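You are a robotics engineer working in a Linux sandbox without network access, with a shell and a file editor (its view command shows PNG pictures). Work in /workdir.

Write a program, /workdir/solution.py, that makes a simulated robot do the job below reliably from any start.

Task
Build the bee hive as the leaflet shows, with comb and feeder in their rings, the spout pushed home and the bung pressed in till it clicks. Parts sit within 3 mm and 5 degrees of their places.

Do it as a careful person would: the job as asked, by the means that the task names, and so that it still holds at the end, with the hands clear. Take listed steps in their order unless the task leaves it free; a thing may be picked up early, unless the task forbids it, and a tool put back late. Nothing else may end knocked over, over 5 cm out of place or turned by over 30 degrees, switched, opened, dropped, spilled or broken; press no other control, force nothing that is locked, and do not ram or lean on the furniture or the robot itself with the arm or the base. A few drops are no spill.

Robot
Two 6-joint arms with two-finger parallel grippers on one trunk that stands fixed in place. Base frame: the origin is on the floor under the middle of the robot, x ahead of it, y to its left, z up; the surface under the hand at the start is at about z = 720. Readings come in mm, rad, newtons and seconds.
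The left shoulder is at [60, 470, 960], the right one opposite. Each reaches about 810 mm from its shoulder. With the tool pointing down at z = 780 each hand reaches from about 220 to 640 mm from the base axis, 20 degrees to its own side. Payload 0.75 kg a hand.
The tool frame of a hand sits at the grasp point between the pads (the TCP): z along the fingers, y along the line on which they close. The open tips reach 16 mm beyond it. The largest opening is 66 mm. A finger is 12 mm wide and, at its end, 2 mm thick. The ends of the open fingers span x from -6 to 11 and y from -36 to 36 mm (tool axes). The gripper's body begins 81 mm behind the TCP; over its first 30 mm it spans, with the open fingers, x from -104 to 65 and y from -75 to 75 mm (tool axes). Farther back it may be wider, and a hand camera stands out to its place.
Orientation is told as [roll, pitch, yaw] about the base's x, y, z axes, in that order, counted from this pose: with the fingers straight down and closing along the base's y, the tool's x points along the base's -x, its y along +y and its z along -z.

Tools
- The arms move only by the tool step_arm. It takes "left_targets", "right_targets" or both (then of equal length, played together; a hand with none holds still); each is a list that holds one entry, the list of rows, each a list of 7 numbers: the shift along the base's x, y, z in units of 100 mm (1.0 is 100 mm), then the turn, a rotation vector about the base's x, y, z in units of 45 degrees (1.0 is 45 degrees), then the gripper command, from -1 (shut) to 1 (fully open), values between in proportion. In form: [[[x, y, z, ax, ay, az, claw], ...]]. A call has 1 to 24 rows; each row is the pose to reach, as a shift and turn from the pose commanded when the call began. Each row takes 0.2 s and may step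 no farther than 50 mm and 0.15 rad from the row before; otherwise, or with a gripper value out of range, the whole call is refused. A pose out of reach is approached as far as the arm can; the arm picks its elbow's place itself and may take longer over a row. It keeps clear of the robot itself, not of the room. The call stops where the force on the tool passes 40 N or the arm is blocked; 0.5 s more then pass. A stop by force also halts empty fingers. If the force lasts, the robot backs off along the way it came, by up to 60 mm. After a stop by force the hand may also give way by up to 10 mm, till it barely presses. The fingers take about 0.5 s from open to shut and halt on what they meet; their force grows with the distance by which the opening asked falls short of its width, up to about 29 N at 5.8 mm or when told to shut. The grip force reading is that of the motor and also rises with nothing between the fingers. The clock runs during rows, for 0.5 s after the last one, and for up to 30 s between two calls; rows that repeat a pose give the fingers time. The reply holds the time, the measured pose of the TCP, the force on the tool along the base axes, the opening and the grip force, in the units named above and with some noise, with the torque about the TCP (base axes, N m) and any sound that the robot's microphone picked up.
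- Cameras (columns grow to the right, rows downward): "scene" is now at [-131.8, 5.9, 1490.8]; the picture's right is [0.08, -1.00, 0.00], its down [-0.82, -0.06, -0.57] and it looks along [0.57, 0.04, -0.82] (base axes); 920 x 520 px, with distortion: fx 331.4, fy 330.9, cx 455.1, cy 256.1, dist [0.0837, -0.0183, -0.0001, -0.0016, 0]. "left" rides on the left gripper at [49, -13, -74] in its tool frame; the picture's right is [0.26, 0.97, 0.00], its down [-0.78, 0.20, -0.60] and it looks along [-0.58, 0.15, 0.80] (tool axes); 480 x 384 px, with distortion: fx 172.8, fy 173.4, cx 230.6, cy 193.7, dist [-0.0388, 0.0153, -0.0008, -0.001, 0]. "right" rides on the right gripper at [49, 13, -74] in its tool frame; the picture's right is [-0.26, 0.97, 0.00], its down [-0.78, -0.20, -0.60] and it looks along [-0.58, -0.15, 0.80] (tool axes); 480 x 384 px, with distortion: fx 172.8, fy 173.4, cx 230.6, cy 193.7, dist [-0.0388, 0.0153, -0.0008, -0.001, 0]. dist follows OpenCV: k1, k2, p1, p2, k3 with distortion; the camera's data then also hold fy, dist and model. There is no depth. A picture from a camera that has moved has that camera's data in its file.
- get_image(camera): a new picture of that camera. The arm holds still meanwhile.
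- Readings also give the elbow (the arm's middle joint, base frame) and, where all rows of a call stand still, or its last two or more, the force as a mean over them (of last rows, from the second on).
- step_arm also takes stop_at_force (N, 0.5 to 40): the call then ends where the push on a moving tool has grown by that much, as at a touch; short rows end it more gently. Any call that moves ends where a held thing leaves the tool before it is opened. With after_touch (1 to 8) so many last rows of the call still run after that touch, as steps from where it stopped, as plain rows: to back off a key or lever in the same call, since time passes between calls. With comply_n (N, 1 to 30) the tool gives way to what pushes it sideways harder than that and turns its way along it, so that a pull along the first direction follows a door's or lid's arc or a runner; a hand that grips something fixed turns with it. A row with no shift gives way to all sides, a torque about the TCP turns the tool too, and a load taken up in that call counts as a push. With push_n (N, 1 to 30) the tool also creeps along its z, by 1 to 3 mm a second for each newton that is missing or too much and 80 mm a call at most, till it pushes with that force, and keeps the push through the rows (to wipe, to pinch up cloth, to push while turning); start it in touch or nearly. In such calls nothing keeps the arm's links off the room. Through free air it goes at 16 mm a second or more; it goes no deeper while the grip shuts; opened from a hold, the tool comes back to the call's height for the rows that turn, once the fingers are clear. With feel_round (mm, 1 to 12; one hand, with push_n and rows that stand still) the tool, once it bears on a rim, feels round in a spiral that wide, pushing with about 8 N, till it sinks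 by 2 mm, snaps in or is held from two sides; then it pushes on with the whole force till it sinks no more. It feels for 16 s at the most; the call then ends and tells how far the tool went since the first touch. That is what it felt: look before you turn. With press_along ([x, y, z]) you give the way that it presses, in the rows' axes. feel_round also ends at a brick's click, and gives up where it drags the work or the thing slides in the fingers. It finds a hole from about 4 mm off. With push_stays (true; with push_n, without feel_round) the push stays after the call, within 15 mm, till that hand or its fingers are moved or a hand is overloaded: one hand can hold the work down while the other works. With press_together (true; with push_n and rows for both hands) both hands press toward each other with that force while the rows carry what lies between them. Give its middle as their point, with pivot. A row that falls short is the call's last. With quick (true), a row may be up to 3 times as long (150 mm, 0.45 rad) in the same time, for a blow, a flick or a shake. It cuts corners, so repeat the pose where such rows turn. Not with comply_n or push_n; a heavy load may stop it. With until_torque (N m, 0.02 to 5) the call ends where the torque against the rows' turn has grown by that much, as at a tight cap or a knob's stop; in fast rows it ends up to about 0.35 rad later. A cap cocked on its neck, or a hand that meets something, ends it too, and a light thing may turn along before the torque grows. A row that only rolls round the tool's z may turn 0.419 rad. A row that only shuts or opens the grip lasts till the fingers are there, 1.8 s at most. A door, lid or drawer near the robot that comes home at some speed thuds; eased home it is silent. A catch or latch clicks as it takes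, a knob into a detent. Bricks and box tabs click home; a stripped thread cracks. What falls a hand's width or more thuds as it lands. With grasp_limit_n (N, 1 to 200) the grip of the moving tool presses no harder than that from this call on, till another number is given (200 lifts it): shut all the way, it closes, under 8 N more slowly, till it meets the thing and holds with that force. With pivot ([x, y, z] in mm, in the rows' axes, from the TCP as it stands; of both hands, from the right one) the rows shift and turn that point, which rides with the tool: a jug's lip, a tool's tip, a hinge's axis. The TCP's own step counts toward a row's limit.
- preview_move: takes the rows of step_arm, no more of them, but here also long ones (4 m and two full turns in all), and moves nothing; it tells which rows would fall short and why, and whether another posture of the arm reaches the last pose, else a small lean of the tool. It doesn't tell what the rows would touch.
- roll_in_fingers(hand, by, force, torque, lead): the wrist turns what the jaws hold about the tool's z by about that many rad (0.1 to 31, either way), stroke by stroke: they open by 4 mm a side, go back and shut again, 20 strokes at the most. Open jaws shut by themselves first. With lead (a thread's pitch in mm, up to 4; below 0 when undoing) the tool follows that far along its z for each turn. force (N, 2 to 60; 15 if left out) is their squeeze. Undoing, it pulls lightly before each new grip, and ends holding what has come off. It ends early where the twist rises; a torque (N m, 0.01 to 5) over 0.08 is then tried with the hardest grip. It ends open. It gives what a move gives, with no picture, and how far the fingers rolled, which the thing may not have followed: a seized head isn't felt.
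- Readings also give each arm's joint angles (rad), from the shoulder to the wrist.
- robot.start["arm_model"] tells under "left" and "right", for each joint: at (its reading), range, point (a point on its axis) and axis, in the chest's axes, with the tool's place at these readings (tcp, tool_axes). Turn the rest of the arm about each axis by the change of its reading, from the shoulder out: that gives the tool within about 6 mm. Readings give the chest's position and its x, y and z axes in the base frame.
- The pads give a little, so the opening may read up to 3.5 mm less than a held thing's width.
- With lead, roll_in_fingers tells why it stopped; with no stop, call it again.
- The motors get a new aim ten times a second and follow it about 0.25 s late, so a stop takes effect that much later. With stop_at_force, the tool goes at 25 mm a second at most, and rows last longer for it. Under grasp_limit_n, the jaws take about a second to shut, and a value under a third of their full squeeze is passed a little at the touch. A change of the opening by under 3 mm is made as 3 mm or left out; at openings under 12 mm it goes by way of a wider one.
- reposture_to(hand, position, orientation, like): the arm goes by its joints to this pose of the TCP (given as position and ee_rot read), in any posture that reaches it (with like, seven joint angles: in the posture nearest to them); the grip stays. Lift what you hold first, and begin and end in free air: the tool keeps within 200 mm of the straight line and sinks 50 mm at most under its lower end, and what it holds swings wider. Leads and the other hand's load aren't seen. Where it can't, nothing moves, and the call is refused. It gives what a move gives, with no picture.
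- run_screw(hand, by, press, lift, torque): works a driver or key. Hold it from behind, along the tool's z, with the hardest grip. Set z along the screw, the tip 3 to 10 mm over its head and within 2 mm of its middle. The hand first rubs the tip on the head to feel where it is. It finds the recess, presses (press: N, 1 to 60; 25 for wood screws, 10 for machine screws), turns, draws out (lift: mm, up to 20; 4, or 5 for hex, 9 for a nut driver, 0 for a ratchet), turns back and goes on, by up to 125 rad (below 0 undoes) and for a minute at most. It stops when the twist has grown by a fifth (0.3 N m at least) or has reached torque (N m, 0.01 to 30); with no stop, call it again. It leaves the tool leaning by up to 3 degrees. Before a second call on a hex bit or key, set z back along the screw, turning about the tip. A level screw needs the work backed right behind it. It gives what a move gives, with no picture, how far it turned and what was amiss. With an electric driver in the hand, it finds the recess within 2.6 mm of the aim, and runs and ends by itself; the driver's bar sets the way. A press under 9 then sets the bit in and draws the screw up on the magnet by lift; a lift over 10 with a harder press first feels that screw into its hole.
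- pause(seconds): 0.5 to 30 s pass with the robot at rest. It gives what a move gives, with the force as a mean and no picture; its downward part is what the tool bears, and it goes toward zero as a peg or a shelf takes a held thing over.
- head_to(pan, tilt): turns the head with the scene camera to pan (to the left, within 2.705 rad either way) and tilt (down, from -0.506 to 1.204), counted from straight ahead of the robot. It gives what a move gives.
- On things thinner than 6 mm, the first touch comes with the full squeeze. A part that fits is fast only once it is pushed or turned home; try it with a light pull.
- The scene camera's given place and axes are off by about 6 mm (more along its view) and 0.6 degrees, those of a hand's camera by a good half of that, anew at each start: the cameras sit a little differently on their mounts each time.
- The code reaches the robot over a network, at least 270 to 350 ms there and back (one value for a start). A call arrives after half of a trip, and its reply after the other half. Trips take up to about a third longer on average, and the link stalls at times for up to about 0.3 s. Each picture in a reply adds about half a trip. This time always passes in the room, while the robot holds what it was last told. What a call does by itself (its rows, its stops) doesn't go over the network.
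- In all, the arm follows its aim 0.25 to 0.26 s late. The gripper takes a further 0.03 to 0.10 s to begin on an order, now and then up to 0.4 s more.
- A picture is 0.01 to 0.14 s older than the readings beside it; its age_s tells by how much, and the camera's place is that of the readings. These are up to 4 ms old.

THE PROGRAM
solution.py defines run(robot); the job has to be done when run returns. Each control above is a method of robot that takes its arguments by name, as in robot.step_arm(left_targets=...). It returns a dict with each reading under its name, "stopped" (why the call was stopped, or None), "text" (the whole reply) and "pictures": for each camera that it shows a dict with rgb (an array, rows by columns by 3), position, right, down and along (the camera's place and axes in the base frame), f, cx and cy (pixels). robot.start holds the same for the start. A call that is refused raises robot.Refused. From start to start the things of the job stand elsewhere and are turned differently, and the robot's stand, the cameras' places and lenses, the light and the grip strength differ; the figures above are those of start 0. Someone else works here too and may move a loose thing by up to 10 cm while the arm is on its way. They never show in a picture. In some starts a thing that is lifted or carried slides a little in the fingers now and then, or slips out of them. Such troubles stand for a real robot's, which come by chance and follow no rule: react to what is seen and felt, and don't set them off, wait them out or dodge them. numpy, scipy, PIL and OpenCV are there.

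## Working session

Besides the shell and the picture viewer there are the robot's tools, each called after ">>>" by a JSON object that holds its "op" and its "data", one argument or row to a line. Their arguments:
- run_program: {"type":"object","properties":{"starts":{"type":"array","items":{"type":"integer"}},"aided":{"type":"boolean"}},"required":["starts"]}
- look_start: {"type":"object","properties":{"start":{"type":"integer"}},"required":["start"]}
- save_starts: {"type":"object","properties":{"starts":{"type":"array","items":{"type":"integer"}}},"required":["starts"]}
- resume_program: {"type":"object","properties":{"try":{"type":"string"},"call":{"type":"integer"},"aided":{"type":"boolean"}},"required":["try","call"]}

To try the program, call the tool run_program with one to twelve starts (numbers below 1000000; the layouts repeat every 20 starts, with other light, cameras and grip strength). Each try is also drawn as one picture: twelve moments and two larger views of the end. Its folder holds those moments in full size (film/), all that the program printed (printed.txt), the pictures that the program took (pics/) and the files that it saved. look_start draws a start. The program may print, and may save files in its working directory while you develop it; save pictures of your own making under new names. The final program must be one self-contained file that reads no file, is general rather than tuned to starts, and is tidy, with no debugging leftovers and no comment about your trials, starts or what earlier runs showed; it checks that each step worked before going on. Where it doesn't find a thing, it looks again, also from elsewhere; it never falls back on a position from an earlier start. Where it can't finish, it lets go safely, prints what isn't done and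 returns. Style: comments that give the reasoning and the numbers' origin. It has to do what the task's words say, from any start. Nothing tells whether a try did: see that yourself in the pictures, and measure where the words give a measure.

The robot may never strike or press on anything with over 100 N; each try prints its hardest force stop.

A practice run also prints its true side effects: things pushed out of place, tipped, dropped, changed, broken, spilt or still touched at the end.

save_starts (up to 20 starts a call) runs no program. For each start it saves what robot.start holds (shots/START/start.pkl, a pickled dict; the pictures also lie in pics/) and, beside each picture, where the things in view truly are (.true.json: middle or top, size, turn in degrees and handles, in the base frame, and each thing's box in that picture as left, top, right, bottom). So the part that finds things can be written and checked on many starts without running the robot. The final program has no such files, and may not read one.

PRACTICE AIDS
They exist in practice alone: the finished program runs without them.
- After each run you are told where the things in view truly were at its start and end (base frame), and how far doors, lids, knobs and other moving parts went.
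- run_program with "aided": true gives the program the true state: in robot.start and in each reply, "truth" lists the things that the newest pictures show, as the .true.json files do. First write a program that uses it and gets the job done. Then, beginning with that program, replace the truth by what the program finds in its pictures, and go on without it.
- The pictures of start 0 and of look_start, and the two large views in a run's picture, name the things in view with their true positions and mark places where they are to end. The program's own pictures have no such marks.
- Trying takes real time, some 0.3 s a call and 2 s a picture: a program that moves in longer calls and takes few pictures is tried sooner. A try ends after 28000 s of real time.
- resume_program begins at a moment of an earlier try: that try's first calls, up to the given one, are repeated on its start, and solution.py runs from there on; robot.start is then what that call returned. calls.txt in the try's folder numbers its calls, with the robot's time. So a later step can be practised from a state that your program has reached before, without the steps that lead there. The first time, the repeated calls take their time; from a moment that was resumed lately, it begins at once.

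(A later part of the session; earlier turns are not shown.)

```bash
cd /workdir; cat src/f_rig.py
```

```text
# ---------------------------------------------------------------- moving

STIFFNESS = np.array([120, 190, 190, 90, 90, 60]) * 1e3     # N mm per rad of lag
# N, from the parts' volumes; the small ones are too light to matter.
WEIGHT = {'blue frame': 3.3, 'green frame': 2.8, 'first yellow frame': 2.6,
          'second yellow frame': 2.6, 'lid': 2.2, 'comb': 0.4}
ROOM = 15.0     # mm kept between a travelling hand and everything else
PARK = {side: shift(280, SHOULDER[side][1], 1080) @ DOWN for side in SIDES}


def other_side(side):
    return SIDES[side == 'left']


def strain(q):
    """How awkward a posture is; inf near a joint's stop, the stretched arm or wrist."""
    if q is None or q[2] < 0.62 or q[4] < 0.25:
        return np.inf
    if (np.minimum(q - JOINT_RANGE[0], JOINT_RANGE[1] - q) < 0.12).any():
        return np.inf
    return (2 * max(0, 0.95 - q[2]) + max(0, 0.6 - q[4]) + max(0, q[4] - 1.8)
            + 0.15 * q[3] ** 2 + 0.04 * q[5] ** 2)


def raised(side, T, rise):
    """The pose lifted, and drawn in as far as keeps the wrist within 585 mm."""
    T = shift(0, 0, rise) @ T
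    wrist = T[:3, 3] - T[:3, 2] * WRIST_TO_TCP - SHOULDER[side]
    excess = norm(wrist[:2]) - np.sqrt(max(585 ** 2 - wrist[2] ** 2, 0))
    return shift(*-unit(wrist[:2]) * np.clip(excess, 0, rise), 0) @ T


def distance_apart(A, B):
    """mm between two poses, a rad counting as the 300 mm of a row's limits."""
    x = twist(inv(A) @ B)
    return max(norm(x[:3]), 300 * norm(x[3:]))


def straight(side, A, B, step):
    """Postures along the straight line from A (left out) to B; None if one is out of reach."""
    n = int(np.ceil(distance_apart(A, B) / step + 1e-6))
    path = [inverse(side, between(A, B, k / n)) for k in range(1, n + 1)]
    return None if any(q is None for q in path) else path


def sweep(side, qa, qb, step):
    """Postures from qa (left out) to qb, evenly in the joints, at most step apart."""
    poses = [forward(side, q) for q in np.linspace(qa, qb, 7)]
    longest = 6.2 * max(map(distance_apart, poses, poses[1:]))
    n = int(np.ceil(max(longest, 250 * np.abs(qb - qa).max()) / step + 1e-6))
    return list(np.linspace(qa, qb, n + 1)[1:])


class Rig:
    """The robot together with the estimate. Poses and postures here are true ones."""

    def __init__(self, robot):
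        self.robot, self.world = robot, World()
        self.asked = dict.fromkeys(SIDES, FULL_OPENING)
        self.aim, self.trim, self.mount, self.heard = {}, {}, {}, ''
        self.take(robot.start)
        for side in SIDES:
            q = self.world.q[side]
            # aim is the commanded posture, trim the part of the lag that slack() misses.
            self.aim[side], self.trim[side] = q + self.slack(side, q)[0], np.zeros(6)
            self.mount[side] = inv(forward(side, q)) @ Picture(side, robot.start['pictures'][side]).told
            self.world.put(f'{side} camera', side, self.mount[side], spread(3, 0.3))

    def take(self, reply):
        """Takes in a reply. Its tool poses are finer than its joint angles."""
        self.reply = reply
        self.heard += 'click' * ('click' in reply['text'].lower())
        for side in SIDES:
            roll, pitch, yaw = reply[f'{side}_ee_rot']
            T = pose(rot(Z * yaw) @ rot(Y * pitch) @ rot(X * roll), reply[f'{side}_position'])
            q, coarse = inverse(side, T @ DOWN), np.delete(reply[f'{side}_joint angles'], 2)
            self.world.read(side, coarse if q is None or np.abs(q - coarse).max() > 0.03 else q)
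            self.world.opening[side] = reply[f'{side}_opening']

    def picture(self, camera):
        picture = Picture(camera, self.robot.get_image(camera=camera)['pictures'][camera])
        picture.prepare()
        if camera in SIDES:     # the arm may have crept since its last reading
            q = inverse(camera, picture.told @ inv(self.mount[camera]))
            if q is not None and np.abs(q - self.world.q[camera]).max() < 0.05:
                self.world.read(camera, q)
        return picture

    def held(self, side):
        return next((name for name, parent in self.world.parent.items()
                     if parent == side and name in SHAPES), None)

    # -- clearance

    def obstacles(self, side, leave_out=(), more=()):
        """All that this hand and its load must keep off."""
        (_, right), (back, left) = self.world.area()
        room = [box(-500, 1500, -1500, 1500, 0, TABLE_Z),
                box(-500, 190, -1500, 1500, 0, 840),                # the robot's platform
                box(back + 10, 1500, -1500, 1500, 0, 1000),         # the leaflet
                box(0, 1500, right - 50, -1500, 0, 1010),           # neighbours' things
                box(0, 1500, left + 50, 1500, 0, 1010)]
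        room += [post(*shoulder[:2], 110, 0, 1010) for shoulder in SHOULDER.values()]
        groups = self.world.groups((side, self.held(side), *leave_out))
        return Solids(groups + [(np.eye(4), room)] + list(more))

    def clearance(self, side, path, obstacles, opening=None, load=None):
        """The least room along a path; load holds further points in the tool's frame."""
        points, extra = hand_points(self.world.opening[side] if opening is None else opening)
        least = np.inf
        for q in path:
            joints, _, T = links(side, q)
            forearm = np.linspace(joints[2], joints[3], 7)
            least = min(least, (obstacles.distance(apply(T, points)) - extra).min(),
                        obstacles.distance(forearm, 120).min() - 45)
            if load is not None:
                least = min(least, obstacles.distance(apply(T, load)).min())
            if least < 0:
                break
        return least

    def load(self, side):
        name = self.held(side)
        return apply(self.world.local[name], SHAPES[name].skin) if name else None

    # -- commands

    def slack(self, side, q):
        """Sag and play of the joints, in rad.

        At rest the command minus the reading is the sag plus or minus the play, by
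        the way the joint last moved. Both grow with the weight that a joint bears.
        """
        points, _, T = links(side, q)
        out = (norm(points[3, :2] - SHOULDER[side][:2]) / 550) ** 2
        sag = np.array([0, -5 - 15 * out, -12 - 4 * out, 0, 3, 0]) * 1e-3
        play = np.array([5.5, 4 + 11 * out, 7, 2.3, 1.5, 3.3]) * 1e-3
        name = self.held(side)
        if name in WEIGHT:
            centre = apply(T @ self.world.local[name], SHAPES[name].centre)
            bend = WEIGHT[name] * jacobian(side, q, centre)[2] / STIFFNESS
            return sag + bend, play + 0.3 * np.abs(bend)
        return sag, play

    def command(self, side, commands, hold=0, **options):
        """Plays commanded postures as rows. A stop ends it with a Setback."""
        rows = []
        for q in commands:
            rows += sweep(side, rows[-1] if rows else self.aim[side], q, 44)
        rows += rows[-1:] * hold
        claw = 2 * self.asked[side] / FULL_OPENING - 1
        while rows:
            chunk, rows, A = rows[:24], rows[24:], forward(side, self.aim[side])
            poses = [forward(side, q) for q in chunk]
            targets = [np.r_[(T[:3, 3] - A[:3, 3]) / 100,
                             rotvec(T[:3, :3] @ A[:3, :3].T) / (45 * DEG), claw].tolist() for T in poses]
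            self.take(self.robot.step_arm(**{f'{side}_targets': [targets]}, **options))
            self.aim[side] = chunk[-1]
            short = distance_apart(poses[-1], forward(side, self.world.q[side])) > 60
            if self.reply['stopped'] or short:
                self.aim[side] = self.world.q[side]     # as the robot does after a stop
                raise Setback(f'the {side} arm stopped: {self.reply["stopped"] or "out of reach"}')

    def drive(self, side, path, free=True, hold=0):
        """Follows postures, one a row, each joint's command leading by its sag and play.

        Where nothing can hold the hand back (free), the lag that remains mends the trim.
        """
        start = q = self.world.q[side]
        sag, play = self.slack(side, q)
        way = np.clip((self.aim[side] - q - sag - self.trim[side]) / play, -1, 1)
        commands = []
        for target in path - self.world.error(side):
            moves = np.abs(target - q) > 4e-4
            way = np.where(moves, np.sign(target - q), way)
            if not commands:    # all joints take up their play first, to set off together
                commands.append(q + sag + self.trim[side] + way * play)
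            self.trim[side] *= np.exp(-np.abs(target - q).max())
            q = np.where(moves, target, q)
            sag, play = self.slack(side, q)
            commands.append(q + sag + self.trim[side] + way * play)
        self.command(side, commands, hold)
        if free:
            self.trim[side] += 0.4 * (q - self.world.q[side]) * (q != start)

    def press(self, side, force):
        """Leads the joints by as much as makes their springs give this force at the tips."""
        q = self.world.q[side]
        torque = force @ jacobian(side, q, apply(forward(side, q), 16 * Z))[:3]
        sag, play = self.slack(side, q)
        lead = torque / STIFFNESS
        command = q + sag + lead + np.clip(lead, -play, play)
        self.command(side, np.linspace(self.aim[side], command, 4)[1:], hold=3)

    def grip(self, side, opening, force=200):
        self.asked[side] = opening
        self.command(side, [self.aim[side]], hold=2, grasp_limit_n=force)

    def slide(self, side, T, step=12, free=True):
        """Moves the tool straight to T, by step mm a row."""
        path = straight(side, self.world.pose(side), T, step)
        if path is None or np.abs(np.diff([self.world.joints(side)] + path, axis=0)).max() > 1:
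            raise Setback(f'the {side} arm cannot go straight there')
        self.drive(side, path, free, hold=1)

    def lift(self, side, rise):
        self.slide(side, raised(side, self.world.pose(side), rise))

    def settle(self, side, T, point, tolerance=(0.7, 0.7, 2), axes=np.eye(3)):
        """Brings a point that rides on the tool to where it is with the tool at T.

        The tolerances hold along the given axes. Every move of the three big joints
        ends about a millimetre at random, so as few of them as possible take part,
        and the wrist does the rest at the price of a slight tilt.
        """
        scale = np.r_[tolerance, [0.6 * DEG] * 3]
        turned = np.kron(np.eye(2), axes.T) / scale[:, None]
        aim = apply(T @ inv(self.world.pose(side)), point)
        on_tool = apply(inv(T), aim)
        for _ in range(3):
            now, q = self.world.pose(side), self.world.joints(side)
            error = turned @ np.r_[aim - apply(now, on_tool), rotvec(T[:3, :3] @ now[:3, :3].T)]
            if np.abs(error).max() < 1:
                return True
            J = turned @ jacobian(side, q, apply(now, on_tool))
            options = []
            for big in itertools.product((False, True), repeat=3):
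                used = np.array(big + (True,) * 3)
                step = np.zeros(6)
                step[used] = np.linalg.lstsq(J[:, used], error, rcond=None)[0]
                options.append((norm(error - J @ step) ** 2 + 1.0 * sum(big), step))
            self.drive(side, [q + min(options, key=first)[1]], hold=1)
        return False

    def wiggle(self, side, T, point, axes, reach):
        """Makes for the pose T while the wrist strokes a point to and fro across axes' z.

        The strokes pass through the middle in ever new directions, so a part that
        stands on the rim of its seat is bound to come over it.
        """
        q = inverse(side, T)
        if q is None:
            raise Setback(f'the {side} arm cannot go there')
        J = np.kron(np.eye(2), axes.T) @ jacobian(side, q, apply(T @ inv(self.world.pose(side)), point))
        # 50 mm a rad makes a turn about the axis count as its stroke at the pegs.
        strokes = np.linalg.pinv(J[[0, 1, 5], 3:] * [[1], [1], [50]], 0.05)
        path = []
        for k in range(10):
            stroke = reach * min(1, (k + 2) / 6) * np.array([np.cos(2.4 * k), np.sin(2.4 * k), 0.3 * (k % 3 - 1)])
            path += [q + np.r_[0, 0, 0, strokes @ stroke], q]
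        self.drive(side, path, free=False, hold=1)

    def travel(self, side, goal, opening=None):
        """Goes to a posture by the lowest way that keeps clear: up, across and down."""
        if opening is not None:
            self.asked[side] = opening
        start, load, obstacles = self.world.joints(side), self.load(side), self.obstacles(side)
        span = max(self.asked[side], self.world.opening[side])
        A, B = forward(side, start), forward(side, goal)
        step = 30 if self.held(side) else 42
        ends = [self.clearance(side, [q], obstacles, span, load) for q in (start, goal)]
        park = inverse(side, PARK[side])
        for vias, level in itertools.product(([], [park]), (0, 30, 60, 100, 150, 210, 280)):
            rises = [max(0, min(A[2, 3], B[2, 3]) + level - T[2, 3]) for T in (A, B)]
            up, down = (straight(side, T, raised(side, T, rise), step) if rise else []
                        for T, rise in zip((A, B), rises))
            if up is None or down is None:
                continue
            up, down = [start] + up, down[::-1] + [goal]
            if max(np.abs(np.diff(leg, axis=0)).max(initial=0) for leg in (up, down)) > 0.6:
                continue
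            stops = [up[-1], *vias, down[0]]
            across = [q for a, b in zip(stops, stops[1:]) for q in sweep(side, a, b, step)]
            if (self.clearance(side, across, obstacles, span, load) >= min(ROOM, max(ends) - 2, level + min(ends) - 2)
                    and all(self.clearance(side, leg, obstacles, span, load) >= min(ROOM, end - 2)
                            for leg, end in zip((up, down), ends))):
                return self.drive(side, up[1:] + across + down[1:], hold=1)
        raise Setback(f'no clear way for the {side} arm')

    def park(self, side):
        if distance_apart(self.world.pose(side), PARK[side]) > 60:
            self.travel(side, inverse(side, PARK[side]))

    def viewpoint(self, side, target, distances, azimuths, elevations, cost, more=(), room=25):
        """A free posture whose camera has the target in sight, clear of the fingers.

        The azimuths are those of the camera as seen from the target. cost(q, azimuth)
        adds the caller's wishes; more holds groups that will stand in the way.
        """
        mount = self.world.local[f'{side} camera']
        look = mount[:3, :3] @ unit(np.array([0, -0.4, 1]))     # the picture's upper half
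        options = []
        for (i, distance), azimuth, (k, elevation) in itertools.product(
                enumerate(distances), azimuths, enumerate(elevations)):
            out = (turn(Z, azimuth) @ turn(Y, -elevation))[:3, 0]
            eye = target + distance * out
            for roll in range(0, 360, 20):
                R = rot(out * roll * DEG) @ aligning(look, -out)
                q = inverse(side, pose(R, eye - R @ mount[:3, 3]))
                if strain(q) < np.inf:
                    options.append((strain(q) + cost(q, azimuth) + 0.4 * (i + k), q, eye))
        obstacles, between_us = self.obstacles(side, more=more), self.obstacles(side)
        for _, q, eye in sorted(options, key=first):
            if (not between_us.hide((target + 0.35 * (eye - target))[None], eye)[0]
                    and self.clearance(side, [q], obstacles, FULL_OPENING) >= room):
                return q
        return None
```

```bash
cd /workdir; cat src/e_world.py src/a_geom.py
```

```text
# ---------------------------------------------------------------- the estimate

# The joints read wrong by an offset that stays, chiefly in the wrist (the 2 to 6
# degrees of the robot's data), and by a wobble that changes with posture and load.
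OFFSET = np.array([0.6, 0.6, 0.6, 3.0, 3.0, 3.0]) * DEG
WOBBLE = np.array([0.03, 0.04, 0.04, 0.07, 0.07, 0.07]) * DEG
GOOD_SCORE = 0.3        # edges times colour; chance matches stay below 0.25
GOOD_FIT = 0.36         # share of edges met; chance fits on wood grain stay below 0.3


class World:
    """A Kalman filter over a tree of frames: tools, cameras and parts.

    Each frame but the tools has a parent (None is the base), a pose in it, and
    six states for a twist of that pose. A held part hangs on its tool, a built
    one on the floor, so a picture of any of them tells about all that it rides on.
    """

    def __init__(self):
        blocks = [f'{side} {kind}' for side in SIDES for kind in ('offset', 'wobble', 'camera')]
        blocks += ['scene camera', *SHAPES]
        self.slot = {name: slice(6 * i, 6 * i + 6) for i, name in enumerate(blocks)}
        self.P = np.zeros((6 * len(blocks),) * 2)
        self.parent, self.local, self.errors = {}, {}, {}
        self.q, self.opening = {}, {}
        for side in SIDES:
            for kind, sigma in (('offset', OFFSET), ('wobble', WOBBLE)):
                self.errors[f'{side} {kind}'] = np.zeros(6)
                self.loosen(f'{side} {kind}', np.diag(sigma ** 2))

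    def parts(self):
        return [name for name in SHAPES if name in self.local]

    def error(self, side):
        return self.errors[f'{side} offset'] + self.errors[f'{side} wobble']

    def joints(self, side):
        return self.q[side] + self.error(side)

    def read(self, side, q):
        """Takes new joint readings. The wobble is renewed over some 0.3 rad of travel."""
        keep = np.exp(-np.abs(q - self.q.get(side, q)).max() / 0.3)
        self.q[side], name = q, f'{side} wobble'
        self.errors[name] *= keep
        self.P[self.slot[name]] *= keep
        self.P[:, self.slot[name]] *= keep
        self.loosen(name, (1 - keep ** 2) * np.diag(WOBBLE ** 2))

    def locate(self, name):
        """A frame's pose, and its twist about the base's origin by each state."""
        if name is None or name in SIDES:
            T, J = np.eye(4), np.zeros((6, len(self.P)))
            if name:
                T = forward(name, self.joints(name))
                for kind in ('offset', 'wobble'):
                    J[:, self.slot[f'{name} {kind}']] = jacobian(name, self.joints(name))
            return T, J
        T, J = self.locate(self.parent[name])
        T = T @ self.local[name]
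        J[:, self.slot[name]] += adjoint(T)
        return T, J

    def pose(self, name):
        return self.locate(name)[0]

    def relative(self, a, b):
        """The pose of b in a, and the twist of b in its own frame by each state."""
        (A, JA), (B, JB) = self.locate(a), self.locate(b)
        return inv(A) @ B, adjoint(inv(B)) @ (JB - JA)

    def doubt(self, a, b):
        J = self.relative(a, b)[1]
        return J @ self.P @ J.T

    def loosen(self, name, covariance):
        self.P[self.slot[name], self.slot[name]] += covariance

    def put(self, name, parent, T, covariance):
        """Forgets what was known of a frame and starts it anew."""
        self.parent[name], self.local[name] = parent, T
        self.P[self.slot[name]] = self.P[:, self.slot[name]] = 0
        self.loosen(name, covariance)

    def attach(self, name, parent, covariance):
        """Hangs a part on another frame, where it is now."""
        A = np.eye(len(self.P))
        self.local[name], A[self.slot[name]] = self.relative(parent, name)
        self.parent[name], self.P = parent, A @ self.P @ A.T
        self.loosen(name, covariance)

    def update(self, measure, R, gate=np.inf):
        """Takes in measure() = (residual, its Jacobian), unless it is too unlikely."""
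        total = np.zeros(len(self.P))
        for _ in range(3):
            residual, H = measure()
            innovation = residual + H @ total
            weight = np.linalg.inv(H @ self.P @ H.T + R)
            if not total.any() and innovation @ weight @ innovation > gate:
                return False
            K = self.P @ H.T @ weight
            step = K @ innovation - total
            total += step
            for name in self.errors:
                self.errors[name] += step[self.slot[name]]
            for name in self.local:
                self.local[name] = self.local[name] @ nudge(step[self.slot[name]])
        A = np.eye(len(self.P)) - K @ H
        self.P = A @ self.P @ A.T + K @ R @ K.T
        return True

    def footprint(self, name):
        return self.pose(name) @ inv(SHAPES[name].rest)

    def area(self):
        """Corners of the table's area that holds the kit: the boards and a margin."""
        if not all(board in self.local for board in BOARDS):
            return np.array([270.0, -680]), np.array([720.0, 680])
        centres = np.array([self.pose(board)[:2, 3] for board in BOARDS])
        x = centres[:, 0].mean()
        return (np.array([x - 205, centres[:, 1].min() - 350]),
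                np.array([x + 215, centres[:, 1].max() + 350]))

    def ground(self, name, F):
        """The height at which a part with this footprint stands level, else None."""
        shape = SHAPES[name]
        if name in BOARDS:
            return TABLE_Z
        centre = apply(F @ shape.rest, shape.centre)
        skin = apply(F @ shape.rest, shape.skin)
        for board in set(BOARDS) & set(self.local):
            inside = (150, 155) - np.abs(apply(inv(self.pose(board)), np.vstack([centre, skin]))[:, :2])
            if inside[0].min() > 10:
                return TABLE_Z + BOARD_H
            if inside.min(1).max() > -5:
                return None     # it may hang over the board's edge
        return TABLE_Z

    def stand(self, name):
        """Takes in that a loose part stands level on the table or on a board."""
        height = self.ground(name, self.footprint(name))
        sigma = np.array([0.2, 0.15 * DEG, 0.15 * DEG])
        if height is None:
            height, sigma = TABLE_Z + BOARD_H / 2, np.array([3, 4 * DEG, 4 * DEG])

        def measure():
            F, J = self.footprint(name), self.locate(name)[1]
            rise = np.r_[Z, np.cross(F[:3, 3], Z)] @ J
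            return np.r_[height - F[2, 3], np.cross(F[:3, 2], Z)[:2]], np.vstack([rise, J[3:5]])

        return self.update(measure, np.diag(sigma ** 2), gate=30)

    def groups(self, leave_out=(), margin=0):
        """Groups for Solids of all parts and arms but the named ones."""
        groups = [(self.pose(name), SHAPES[name].solids)
                  for name in self.parts() if name not in leave_out]
        for side in SIDES:
            if side not in leave_out:
                groups += arm_solids(side, self.joints(side), self.opening[side], margin)
        return groups

    def sight(self, picture, name):
        view = inv(self.pose(f'{picture.camera} camera'))
        # A board lies under the other parts, and a misplaced one would hide their feet.
        groups = self.groups((name, *BOARDS), margin=1.5)
        blockers = Solids([(view @ T, rows) for T, rows in groups])
        return Sight(picture, SHAPES.get(name, FINGERTIPS), blockers)

    def track(self, picture, name, untwin=False):
        """Fits a part near its expected pose and takes that in; tells whether it could.

        Given a hand's name it fits the open fingertips, which places that hand's camera.
        """
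        camera, sight = f'{picture.camera} camera', self.sight(picture, name)
        shape = sight.shape
        T, doubt = self.relative(camera, name)[0], self.doubt(camera, name)
        centre = apply(T, shape.centre)
        about = adjoint(shift(*-shape.centre))
        sigma = np.sqrt((about @ doubt @ about.T).diagonal())
        reach = 3 * sigma[:3].max() * picture.K[0, 0] / norm(centre)
        starts = [T] + (sight.hunt(T, doubt + spread(0.1, 0.1), int(min(reach, 45))) if reach > 3 else [])

        def merit(fit):
            x = twist(inv(T) @ fit[0])
            surprise = x @ np.linalg.solve(doubt + spread(0.5, 0.5), x)
            return fit[3] * min(1, 3 * sight.edges(fit[0])[1]) - 0.002 * surprise

        T, information, pull, met = max((sight.fit(U, 4 * doubt + spread(0.5, 0.5)) for U in starts), key=merit)
        rows, share = sight.edges(T)
        if len(rows) < 15 or (share < 0.2 and reach > 12):
            return False
        if met < GOOD_FIT + max(0, 4 / len(rows) - 0.06) and sight.match(T, 0)[0] < GOOD_SCORE:
            return False
        if untwin:
            T, information, pull = self.untwin(sight, name, T, information, pull)
        R = np.linalg.inv(information + np.linalg.inv(spread(200, 200)))
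        pull = R @ pull

        def measure():
            expected, J = self.relative(camera, name)
            return twist(inv(expected) @ T) + pull, J

        # However many edges there are, blur and shading shift them all by a part of
        # a pixel. That much doubt stays across the view, and in proportion along it.
        bias = (0.15 if picture.camera in SIDES else 0.4) * norm(centre) / picture.K[0, 0]
        bias = np.hypot(bias, 0.25)     # the shapes' own sizes are no surer
        depth = np.r_[T[:3, :3].T @ centre, 0 * Z] * bias / shape.radius
        R += spread(bias, (1 + shape.round) * bias / shape.radius / DEG) + np.outer(depth, depth)
        if name in SIDES:       # the fingertips' own outline is known no better than this
            R += spread(0.4, 0.3)
        return self.update(measure, R, gate=35)

    def untwin(self, sight, name, T, information, pull):
        """Turns a part round if its pegs or its entrance show better that way."""
        shape = SHAPES[name]
        twins = [shift(*shape.centre) @ turn(Z, angle) @ shift(*-shape.centre) for angle in shape.twins]
        support, twin = max(((sight.support(T @ twin), twin) for twin in twins),
                            key=first, default=(-np.inf, None))
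        if support < sight.support(T) + 2:
            return T, information, pull
        A = np.eye(len(self.P))
        A[self.slot[name], self.slot[name]] = adjoint(inv(twin))
        self.local[name], self.P = self.local[name] @ twin, A @ self.P @ A.T
        return sight.fit(T @ twin, spread(3, 3), (2, 1.5))[:3]

    def search(self, picture, name, around=None, radius=np.inf):
        """Looks for a part standing on the table. Gives (score, footprint), best first."""
        shape, sight = SHAPES[name], self.sight(picture, name)
        camera = self.pose(f'{picture.camera} camera')
        view, height = inv(camera), TABLE_Z + (name not in BOARDS) * BOARD_H / 2
        middle = apply(shape.rest, shape.centre)
        taken = [(inv(self.pose(other)), SHAPES[other]) for other in self.parts()
                 if other != name and (other in BOARDS) == (name in BOARDS)]
        low, high = self.area()

        def footprint(spot, yaw):
            return shift(*spot[:2], height) @ turn(Z, yaw) @ shift(*-middle[:2], 0)

        def attempt(spot, yaw, reach):
            score, T = sight.match(view @ footprint(spot, yaw) @ shape.rest, reach)
            ray = camera[:3, :3] @ apply(T, shape.centre)
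            spot = camera[:3, 3] + ray * (height + middle[2] - camera[2, 3]) / ray[2]
            gaps = [norm(np.maximum(np.abs(apply(into, spot) - other.centre) - other.half, 0))
                    for into, other in taken]
            free = min(gaps, default=np.inf) > 0.5 * shape.radius
            return score * (free and (low < spot[:2]).all() and (spot[:2] < high).all()), spot, yaw

        # Within a tile of a ninth of the camera's height the perspective hardly
        # changes, so there the part's picture can simply be shifted about.
        tile = max(20, (camera[2, 3] - height) / 9)
        found = []
        for spot in grid(*map(np.arange, low, high + tile / 2, (tile, tile)), [height + middle[2]]):
            seen = apply(view, spot)
            if not picture.within(picture.pixels(seen)) or seen[2] < 0.5 * norm(seen):
                continue
            if around is not None and norm(spot[:2] - around[:2]) > radius + tile:
                continue
            reach = int(min(0.65 * tile * picture.K[0, 0] / seen[2], 30))
            T = view @ footprint(spot, shape.yaws[0]) @ shape.rest
            if sight.evidence(T, reach)[1].max() > 0.25:
                found.append(max((attempt(spot, yaw, reach) for yaw in shape.yaws), key=first))
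        found.sort(key=first, reverse=True)
        steps = (-5, -2.5, 0, 2.5, 5) if len(shape.yaws) > 1 else (0,)
        results = []
        for _, spot, yaw in found[:8]:
            _, spot, yaw = max((attempt(spot, yaw + step, 4) for step in steps), key=first)
            score, spot, yaw = max((attempt(spot, yaw + twin, 1) for twin in (0, *shape.twins)), key=first)
            results.append((score, footprint(spot, yaw)))
        return sorted(results, key=first, reverse=True)


"""Builds the bee hive of the leaflet with two soft arms and three cameras.

The arms' readings are off by millimetres and degrees, while the pegs and holes
leave about a millimetre. So the program keeps one running estimate (a Kalman
filter) of the arms' errors, the cameras' mounts and every part's pose, and
feeds it by fitting the parts' known edges to the pictures. One hand carries a
part while the other hand's camera watches the joint from the side.

Lengths are in mm. A pose is a 4 x 4 matrix, a twist is (shift, rotation vector).
"""
import contextlib
import copy
import functools
import itertools

import cv2
import numpy as np
from numpy.lib.stride_tricks import sliding_window_view

DEG = np.pi / 180
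X, Y, Z = np.eye(3)
TABLE_Z = 720.0
SIDES = ('left', 'right')


class Setback(Exception):
    """A step went wrong in a way that another attempt may mend."""


# ---------------------------------------------------------------- geometry

def first(items):
    return items[0]


def norm(v):
    return np.sqrt(np.einsum('...i,...i', v, v, dtype=float))


def unit(v):
    return v / (norm(v)[..., None] + 1e-12)


def rot(vector):
    return cv2.Rodrigues(np.asarray(vector, float))[0]


def rotvec(R):
    return cv2.Rodrigues(np.ascontiguousarray(R))[0].ravel()


def pose(R=np.eye(3), p=0):
    T = np.eye(4)
    T[:3, :3], T[:3, 3] = R, p
    return T


def shift(x, y, z):
    return pose(p=(x, y, z))


def turn(axis, degrees):
    return pose(rot(axis * degrees * DEG))


def inv(T):
    return pose(T[:3, :3].T, -T[:3, :3].T @ T[:3, 3])


def apply(T, points):
    return points @ T[:3, :3].T + T[:3, 3]


def nudge(x):
    return pose(rot(x[3:]), x[:3])


def twist(T):
    return np.r_[T[:3, 3], rotvec(T[:3, :3])]


def adjoint(T):
    """Carries a twist from the frame T into the frame that T is given in."""
    A = np.zeros((6, 6))
    A[:3, :3] = A[3:, 3:] = T[:3, :3]
    A[:3, 3:] = np.cross(T[:3, 3], T[:3, :3].T).T
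    return A


def between(A, B, share):
    return A @ nudge(twist(inv(A) @ B) * share)


def aligning(a, b):
    """The least rotation that turns the direction a into b."""
    axis = np.cross(a, b)
    return rot(unit(axis) * np.arctan2(norm(axis), a @ b))


def heading(v):
    return np.arctan2(v[1], v[0]) / DEG


def wrap(degrees):
    return (degrees + 180) % 360 - 180


def spread(mm, degrees):
    """Covariance of a twist from its standard deviations."""
    return np.diag(np.r_[np.ones(3) * mm, np.ones(3) * degrees * DEG] ** 2)


def box(x0, x1, y0, y1, z0, z1):
    return [(x0 + x1) / 2, (y0 + y1) / 2, (z0 + z1) / 2,
            abs(x1 - x0) / 2, abs(y1 - y0) / 2, abs(z1 - z0) / 2, 0]


def post(x, y, r, z0, z1):
    return [x, y, (z0 + z1) / 2, r, r, (z1 - z0) / 2, 1]


class Solids:
    """Boxes and cylinders, given as pairs of a pose and a list of box() or post()."""

    def __init__(self, groups):
        rows = np.array([row for _, group in groups for row in group], float)
        poses = np.array([T for T, group in groups for _ in group])
        self.axes, self.half, self.round = poses[:, :3, :3], rows[:, 3:6], rows[:, 6:] > 0
        self.centre = poses[:, :3, 3] + np.einsum('mij,mj->mi', self.axes, rows[:, :3])
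        self.size = norm(self.half)

    def distance(self, points, far=70.0):
        """Distance of each point from the nearest solid, below 0 inside, far at most."""
        middle = points.mean(0)
        near = norm(self.centre - middle) < self.size + norm(points - middle).max() + far
        local = np.abs((points - self.centre[near, None]) @ self.axes[near])
        radial = np.hypot(local[..., 0], local[..., 1])
        local[..., 0] = np.where(self.round[near], radial, local[..., 0])
        local[..., 1] *= ~self.round[near]
        out = local - self.half[near, None]
        return (norm(np.maximum(out, 0)) + np.minimum(out.max(2), 0)).min(0, initial=far)

    def hide(self, points, eye):
        """Which of the points are hidden from the eye."""
        middle = points.sum(0) / max(len(points), 1)
        way = eye - middle
        foot = middle + np.clip((self.centre - middle) @ way / (way @ way), 0, 1)[:, None] * way
        near = norm(self.centre - foot) < self.size + norm(points - middle).max(initial=0)
        start = (points - self.centre[near, None]) @ self.axes[near]
        ray = (eye - points) @ self.axes[near] + 1e-9
        half = self.half[near, None] - 0.4      # so that a solid doesn't hide its own edges
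        t1, t2 = (-half - start) / ray, (half - start) / ray
        (x, y, _), (u, v, _) = start.T, ray.T
        a, b = u * u + v * v, x * u + y * v
        root = np.sqrt(np.maximum(b * b - a * (x * x + y * y - half.T[0] ** 2), 0))
        root[:, ~self.round[near, 0]] = np.inf
        enter = functools.reduce(np.maximum, np.minimum(t1, t2).T, (-b - root) / a)
        leave = functools.reduce(np.minimum, np.maximum(t1, t2).T, (-b + root) / a)
        return ((leave > enter) & (leave > 0) & (leave < 1)).any(1)
```

```bash
cd /workdir; cat src/b_shapes.py src/d_arm.py
```

```text
# ---------------------------------------------------------------- the kit
# Sizes are those of the kit, measured from close-up pictures. A part's origin
# is the middle of its underside; x runs from peg to peg and -y is the front.

HALF, INNER = 62.5, 44.5            # a frame's outer and inner half width
PEG_X, PEG_R, PEG_H = 53.5, 4.0, 11.0
FLOOR_H, LID_H, BOARD_H = 26.0, 16.0, 8.0
HOLE_Z = 23.0                       # the entrance, over the blue frame's underside
SPOUT_SHANK, SPOUT_LENGTH = 16.0, 44.0
BUNG_SHANK, BUNG_H = 12.0, 28.0


def line(a, b, facing=(0, 0, 0), step=5.0):
    """Rows of (point, tangent, the side from which alone the edge shows)."""
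    a, b = np.array(a, float), np.array(b, float)
    n = max(2, round(norm(b - a) / step))
    share = np.linspace(0, 1, n + 2)[1:-1, None]
    return np.c_[a + share * (b - a), np.tile(np.r_[unit(b - a), facing], (n, 1))]


def circle(x, y, z, r, facing=(0, 0, 0)):
    a = np.linspace(0, 2 * np.pi, int(np.clip(3 * r, 10, 30)), endpoint=False)
    return np.c_[x + r * np.cos(a), y + r * np.sin(a), z + 0 * a,
                 -np.sin(a), np.cos(a), 0 * a, np.tile(facing, (len(a), 1))]


def ring_edges(inner, outer, z0, z1):
    """A low ring: its foot shows outside on the near side, inside on the far side."""
    rows = [circle(0, 0, z1, inner), circle(0, 0, z1, outer)]
    for r, sign in ((inner, -1), (outer, 1)):
        rows.append(circle(0, 0, z0, r))
        rows[-1][:, 6:] = sign * unit(rows[-1][:, :3] * (1, 1, 0)) - 0.3 * Z
    return rows


def moved(T, rows):
    """Moves rows of a point followed by directions."""
    turned = rows[:, 3:].reshape(len(rows), -1, 3) @ T[:3, :3].T
    return np.c_[apply(T, rows[:, :3]), turned.reshape(len(rows), -1)]


def box_edges(solid, step=7.0):
    centre, half = np.array(solid[:3]), np.array(solid[3:6])
    corners = [np.array(c) for c in itertools.product((-1, 1), repeat=3)]
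    return np.vstack([line(centre + a * half, centre + b * half, step=step)
                      for a, b in itertools.combinations(corners, 2) if (a != b).sum() == 1])


def grid(xs, ys, zs):
    return np.array(list(itertools.product(xs, ys, zs)), float)


def spots(points, facing):
    """Rows of (point, normal) at which a surface's colour is looked up."""
    return np.c_[points, np.broadcast_to(facing, points.shape)]


def ring_spots(r, z, facing=None):
    a = np.arange(12) * np.pi / 6
    out = np.c_[np.cos(a), np.sin(a), 0 * a]
    return spots(r * out + z * Z, out if facing is None else facing)


class Shape:
    """What a part fills and what it looks like.

    cones are (x, y, r0, z0, r1, z1): their outlines depend on the viewpoint.
    colours are pairs of a colour's name and spots() of that colour.
    yaws are the turns that a search has to try, twins the further turns after
    which the part looks nearly the same, rest its pose over its footprint.
    """

    def __init__(self, solids, edges, colours, cones=(), yaws=(0,), twins=(), rest=np.eye(4)):
        self.solids, self.edges, self.cones = solids, np.vstack(edges), cones
        self.yaws, self.twins, self.rest = yaws, twins, rest
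        self.spots = np.vstack([points for _, points in colours])
        self.spot_colours = np.concatenate(
            [[list(COLOURS).index(name)] * len(points) for name, points in colours])
        self.body = Solids([(np.eye(4), solids)])
        self.skin = np.vstack([self.edges[::2, :3], self.spots[:, :3]])
        low, high = self.edges[:, :3].min(0), self.edges[:, :3].max(0)
        self.centre, self.half = (low + high) / 2, (high - low) / 2
        self.radius = self.half.max()
        self.round = all(solid[6] for solid in solids)

    def outline(self, eye):
        """Rows of (point, tangent) of the edges that show from the eye."""
        edges = self.edges
        rows = [edges[((eye - edges[:, :3]) * edges[:, 6:]).sum(1) >= 0, :6]]
        for x, y, r0, z0, r1, z1 in self.cones:
            slope = (r1 - r0) / (z1 - z0)
            cos = (r0 + slope * (eye[2] - z0)) / (np.hypot(eye[0] - x, eye[1] - y) + 1e-9)
            if abs(cos) < 1:
                rise = np.linspace(0, z1 - z0, round((z1 - z0) / 3) + 2)[1:-1, None]
                for a in np.arctan2(eye[1] - y, eye[0] - x) + np.arccos(cos) * np.array([-1, 1]):
                    out = np.array([np.cos(a), np.sin(a), 0])
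                    along = Z + slope * out
                    rows.append(np.c_[(x, y, z0) + r0 * out + rise * along,
                                      np.tile(unit(along), (len(rise), 1))])
        rows = np.vstack(rows)
        return rows[~self.body.hide(rows[:, :3], eye)]


def pegs(z):
    """Solids, edges and cones of the two pegs, whose tops are chamfered."""
    xs, neck = (-PEG_X, PEG_X), z + PEG_H - 1.4
    return ([post(x, 0, PEG_R, z, neck) for x in xs] + [post(x, 0, 2.6, neck, z + PEG_H) for x in xs],
            [circle(x, 0, height, PEG_R) for x in xs for height in (z, neck)],
            [(x, 0, PEG_R, z, PEG_R, neck) for x in xs])


def frame_shape(paint, h, inside=()):
    solids, edges, cones = pegs(h)
    solids += [box(s * INNER, s * HALF, -HALF, HALF, 0, h) for s in (-1, 1)]
    solids += [box(-HALF, HALF, s * INNER, s * HALF, 0, h) for s in (-1, 1)]
    edges += list(inside)
    colours = []
    # The paint stops 1.5 mm short of the wood's edges and stands 0.3 mm proud.
    # Where a painted face shows, the paint's rim is the clearer edge.
    x, y, z0, z1 = HALF - 1.2, -HALF - 0.3, 1.4, h - 1.7
    for angle in (0, 90, 180, 270):
        side = [line((-x, y, z1), (x, y, z1), -Y),
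                line((-HALF, -HALF, h), (HALF, -HALF, h), Y),
                line((-INNER, -INNER, h), (INNER, -INNER, h))]
        for s in (-1, 1):
            side += [line((s * x, y, z0), (s * x, y, z1), -Y),
                     line((s * 9, y, z0), (s * x, y, z0), -Y)]
        if paint == 'blue' and angle == 0:
            # The entrance lies in a bare patch, 21 wide and 32.4 high.
            side += [line((s * 10.6, y, z0), (s * 10.6, y, 32.4), -Y, 4) for s in (-1, 1)]
            side += [line((-10.6, y, 32.4), (10.6, y, 32.4), -Y, 4),
                     moved(shift(0, -HALF, HOLE_Z) @ turn(X, 90), circle(0, 0, 0, 7.2, Z))]
        T = turn(Z, angle)
        edges.append(moved(T, np.vstack(side)))
        face = grid((-50, -35, -20, 20, 35, 50), [y], (0.3 * h, 0.7 * h))
        colours += [(paint, moved(T, spots(face, -Y))),
                    ('wood', moved(T, spots(grid((-30, 30), [-PEG_X], [h]), Z)))]
    if paint == 'blue':
        return Shape(solids, edges, colours, cones, range(0, 90, 9), (90, 180, 270))
    solids.append(box(-INNER, INNER, -INNER, INNER, 0, 5))
    return Shape(solids, edges, colours, cones, range(0, 90, 9), (90,))


def floor_shape():
    """The origin is under the ring; the landing board adds 30 mm in front."""
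    solids, edges, cones = pegs(FLOOR_H)
    plate = box(-HALF, HALF, -HALF - 30, HALF, 14, FLOOR_H)
    solids += [plate, box(-HALF + 6, HALF - 6, -HALF - 25, HALF - 5, 0, 14)]
    edges += [box_edges(plate, 5)] + ring_edges(27, 31, FLOOR_H, FLOOR_H + 5)
    top = grid((-52, -38, 38, 52), (-65, -40, -15, 20, 50), [FLOOR_H])
    return Shape(solids, edges, [('wood', spots(top, Z))], cones, range(0, 180, 9), (180,))


def lid_shape():
    solids = [box(-HALF, HALF, -HALF, HALF, 0, LID_H)]
    solids += [box(-HALF, HALF, s * 41, s * 57.5, LID_H, 31.5) for s in (-1, 1)]
    edges = [box_edges(solid) for solid in solids]
    edges += [circle(0, 0, LID_H, 9.45)] + [circle(x, 0, LID_H, 4.5) for x in (-PEG_X, PEG_X)]
    xs = (-50, -30, 30, 50)
    colours = [('red', spots(grid(xs + (-10, 10), (-49, 49), [31.5]), Z)),
               ('pink', spots(grid(xs, (-18, 18), [LID_H]), Z))]
    return Shape(solids, edges, colours, yaws=range(0, 180, 9))


def round_shape(colour, tiers, extra=(), **more):
    """A turned part from its tiers (r0, z0, r1, z1)."""
    edges = [circle(0, 0, z, r) for r0, z0, r1, z1 in tiers for r, z in ((r0, z0), (r1, z1))]
    sides = [ring_spots(max(r0, r1), z0 + (z1 - z0) * s)
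             for r0, z0, r1, z1 in tiers for s in (0.3, 0.7)]
    top = ring_spots(0.6 * tiers[-1][2], tiers[-1][3], Z)
    return Shape([post(0, 0, (r0 + r1) / 2, z0, z1) for r0, z0, r1, z1 in tiers],
                 edges + list(extra), [(colour, np.vstack(sides + [top]))],
                 [(0, 0, *tier) for tier in tiers], **more)


def board_shape():
    """A parts board. Its rim, along +y, is on the far side from the robot."""
    solids = [box(-150, 150, -155, 155, 0, BOARD_H), box(-150, 150, 147, 155, 0, 30)]
    top = grid((-138, -70, 0, 70, 138), (-143, -70, 0, 60, 115), [BOARD_H])
    return Shape(solids, [box_edges(solid, 16) for solid in solids],
                 [('grey', spots(top, Z))], yaws=range(-105, -74, 5))


def fingertips_shape():
    """The open fingers' outlines in the tool's frame, as the hands' cameras see them."""
    edges, dark = [], []
    for s in (-1, 1):
        a, b = np.array([8.65, s * 33.1, 16.05]), np.array([-1.5, s * 32.9, 15.7])
        edges += [line(a, b, step=1.3), line(a, a + (7.65, s * 14.45, -36), step=3),
                  line(b, b + (-6.25, s * 1.5, -20), step=2.5)]
        dark += [(3.5 + x * (3 + 0.2 * k), s * 33, 14 - k) for x in (-1, 1) for k in (0, 6, 12)]
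    return Shape([box(0, 1, 0, 1, -200, -199)], edges, [('black', spots(np.array(dark), -Z))])


# A tint is (log green/red, log blue/red, log brightness). Each picture is shifted
# till the table has this one, which takes out the light and the camera's cast.
TABLE_TINT = np.array([-0.44, -0.99, 4.61])
# Mean and scatter of each material's hue (degrees), saturation and brightness.
COLOURS = {
    'grey': ((-114.5, 0.5, 4.75), (5, 0.1, 0.35)),
    'wood': ((-111, 0.78, 5.1), (2.5, 0.1, 0.2)),
    'blue': ((68, 0.7, 4.05), (14, 0.25, 0.4)),
    'green': ((-28, 0.43, 3.8), (24, 0.13, 0.35)),
    'yellow': ((-103.8, 1.77, 4.1), (2, 0.25, 0.3)),
    'red': ((-128.8, 1.87, 4.53), (2.5, 0.3, 0.3)),
    'pink': ((-119.3, 1.21, 4.78), (1.5, 0.13, 0.2)),
    'wax': ((-109.7, 1.18, 4.5), (1.5, 0.2, 0.4)),
    'orange': ((-111, 2.1, 3.9), (2.5, 0.35, 0.4)),
    'cork': ((-113.2, 0.92, 4.65), (1.8, 0.14, 0.45)),
    'straw': ((-106.7, 0.85, 4.7), (1.8, 0.14, 0.45)),
    'black': ((0, 0.2, 3.3), (1000, 0.25, 0.6)),
}

HONEY_FRAME = frame_shape('yellow', 40, ring_edges(16.5, 20, 5, 9) + [
    line((-INNER, y, 5), (INNER, y, 5)) for y in (-34.5, 34.5)])
SHAPES = {
    'lid': lid_shape(),
    'blue frame': frame_shape('blue', 60),
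    'green frame': frame_shape('green', 45, [circle(0, 0, 5, 30)]),
    'first yellow frame': HONEY_FRAME,
    'second yellow frame': HONEY_FRAME,
    'floor': floor_shape(),
    'first board': board_shape(),
    'second board': board_shape(),
    'comb': round_shape('wax', [(r, z, r, z + 4) for r, z in ((25, 2), (24, 10), (22, 18), (18, 26))]),
    'feeder': round_shape('orange', [(15, 0, 17, 27.7)], [circle(0, 0, 27.7, 14.9)]),
    # The spout's z runs from its nose to its mouth, and it rests on its side.
    'spout': round_shape('straw', [(6.85, 0, 6.85, SPOUT_SHANK),
                                   (11, SPOUT_SHANK, 11, SPOUT_LENGTH)],
                         [circle(0, 0, SPOUT_LENGTH, 5.7)], yaws=range(0, 360, 20),
                         rest=shift(22, 0, 11) @ turn(Y, -90)),
    'bung': round_shape('cork', [(9, 0, 9, BUNG_SHANK), (13.8, BUNG_SHANK, 13.8, BUNG_H)]),
}
FINGERTIPS = fingertips_shape()
BOARDS = ('first board', 'second board')


# ---------------------------------------------------------------- the arms
# Link lengths and joint ranges are those of robot.start['arm_model'].

SHOULDER = {'left': np.array([60.0, 470, 960]), 'right': np.array([60.0, -470, 960])}
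MIRROR = {'left': -1, 'right': 1}       # the left arm counts joints 1, 4 and 6 the other way
UPPER_ARM, FOREARM, WRIST_TO_TCP = np.array([60.0, 0, 300]), 300.0, 199.8
JOINT_RANGE = np.array([[-3.05, -1.81, 0.03, -3.05, -1.83, -3.05],
                        [3.05, 1.22, 3.10, 3.05, 2.19, 3.05]])
DOWN = turn(Y, 180)                     # the tool's pose at roll = pitch = yaw = 0
# A finger's half width and thickness along the tool's z; its middle is at x = 3.
FINGER = np.array([[-75, 23, 26], [-45, 30, 26], [-20, 17, 19], [0, 10, 8.5], [16, 5.2, 2]])
FINGER_X, FULL_OPENING = 3.0, 66.0
GRIPPER = [box(-22, 26, -75, 75, -103, -72),        # the fingers' rail
           box(26, 60, -36, 36, -100, -73),         # the camera
           box(-104, -22, -40, 40, -150, -100),     # the housing
           box(-40, 45, -45, 45, -200, -100)]       # motor and wrist


def links(side, q):
    """Points on the six joints' axes, these axes, and the tool's pose."""
    sign = MIRROR[side]
    A = rot(Z * sign * q[0])
    B = A @ rot(Y * q[1])
    C = B @ rot(Y * q[2])
    D = C @ rot(Z * sign * q[3])
    R = D @ rot(Y * q[4]) @ rot(Z * sign * q[5])
    shoulder = SHOULDER[side]
    elbow = shoulder + B @ UPPER_ARM
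    wrist = elbow + C[:, 2] * FOREARM
    return (np.array([shoulder, shoulder, elbow, wrist, wrist, wrist]),
            np.array([sign * Z, A[:, 1], A[:, 1], sign * C[:, 2], D[:, 1], sign * R[:, 2]]),
            pose(R, wrist + R[:, 2] * WRIST_TO_TCP))


def forward(side, q):
    return links(side, q)[2]


def jacobian(side, q, point=0 * Z):
    """The twist about a point, in base axes, that each joint gives the tool."""
    points, axes, _ = links(side, q)
    return np.c_[np.cross(axes, point - points), axes].T


def inverse(side, T):
    """Joint angles with the elbow up and the wrist bent forward, or None."""
    wrist = T[:3, 3] - T[:3, 2] * WRIST_TO_TCP - SHOULDER[side]
    a, b, c = norm(UPPER_ARM), FOREARM, norm(wrist)
    if not 50 < c < a + b:
        return None
    azimuth = np.arctan2(wrist[1], wrist[0])
    zenith = np.arccos(wrist[2] / c)
    upper = zenith - np.arccos((a * a + c * c - b * b) / (2 * a * c))
    upper -= np.arctan2(UPPER_ARM[0], UPPER_ARM[2])
    fore = zenith + np.arccos((b * b + c * c - a * a) / (2 * b * c))
    M = (rot(Z * azimuth) @ rot(Y * fore)).T @ T[:3, :3]
    sign = MIRROR[side]
    return np.array([sign * azimuth, upper, fore - upper, sign * np.arctan2(M[1, 2], M[0, 2]),
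                     np.arccos(np.clip(M[2, 2], -1, 1)), sign * np.arctan2(M[2, 1], -M[2, 0])])


def finger_size(z):
    return np.interp(z, FINGER[:, 0], FINGER[:, 1]), np.interp(z, FINGER[:, 0], FINGER[:, 2])


def arm_solids(side, q, opening, margin=0):
    """The arm as groups for Solids; the links are cylinders of 45 mm radius."""
    points, _, tool = links(side, q)
    hand = list(GRIPPER)
    cuts = (16, 8, 0, -10, -20, -45, -75)
    for z1, z0 in zip(cuts, cuts[1:]):
        width, thickness = np.maximum(finger_size(z0), finger_size(z1))
        hand += [box(FINGER_X - width - margin, FINGER_X + width + margin,
                     s * (opening / 2 - margin), s * (opening / 2 + thickness + margin),
                     z0, z1 + margin) for s in (-1, 1)]
    return [(tool, hand)] + [(pose(aligning(Z, b - a), a), [post(0, 0, 45, -30, norm(b - a) + 30)])
                             for a, b in (points[1:3], points[2:4])]


def hand_points(opening):
    """Points on the hand's skin in the tool's frame, and the extra room each needs."""
    fingers = []
    for z in (16, 10, 3, -5, -14, -24, -34, -45, -58, -70):
        width, thickness = finger_size(z)
        fingers += [(FINGER_X + x * width, s * (opening / 2 + y * thickness), z) for s in (-1, 1)
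                    for x, y in ((-1, 0), (0, 0), (1, 0), (-0.6, 1), (0.6, 1))]
    body = np.vstack([box_edges(solid, 16)[:, :3] for solid in GRIPPER])
    return np.vstack([fingers, body]), np.r_[np.zeros(len(fingers)), np.full(len(body), 5.0)]
```

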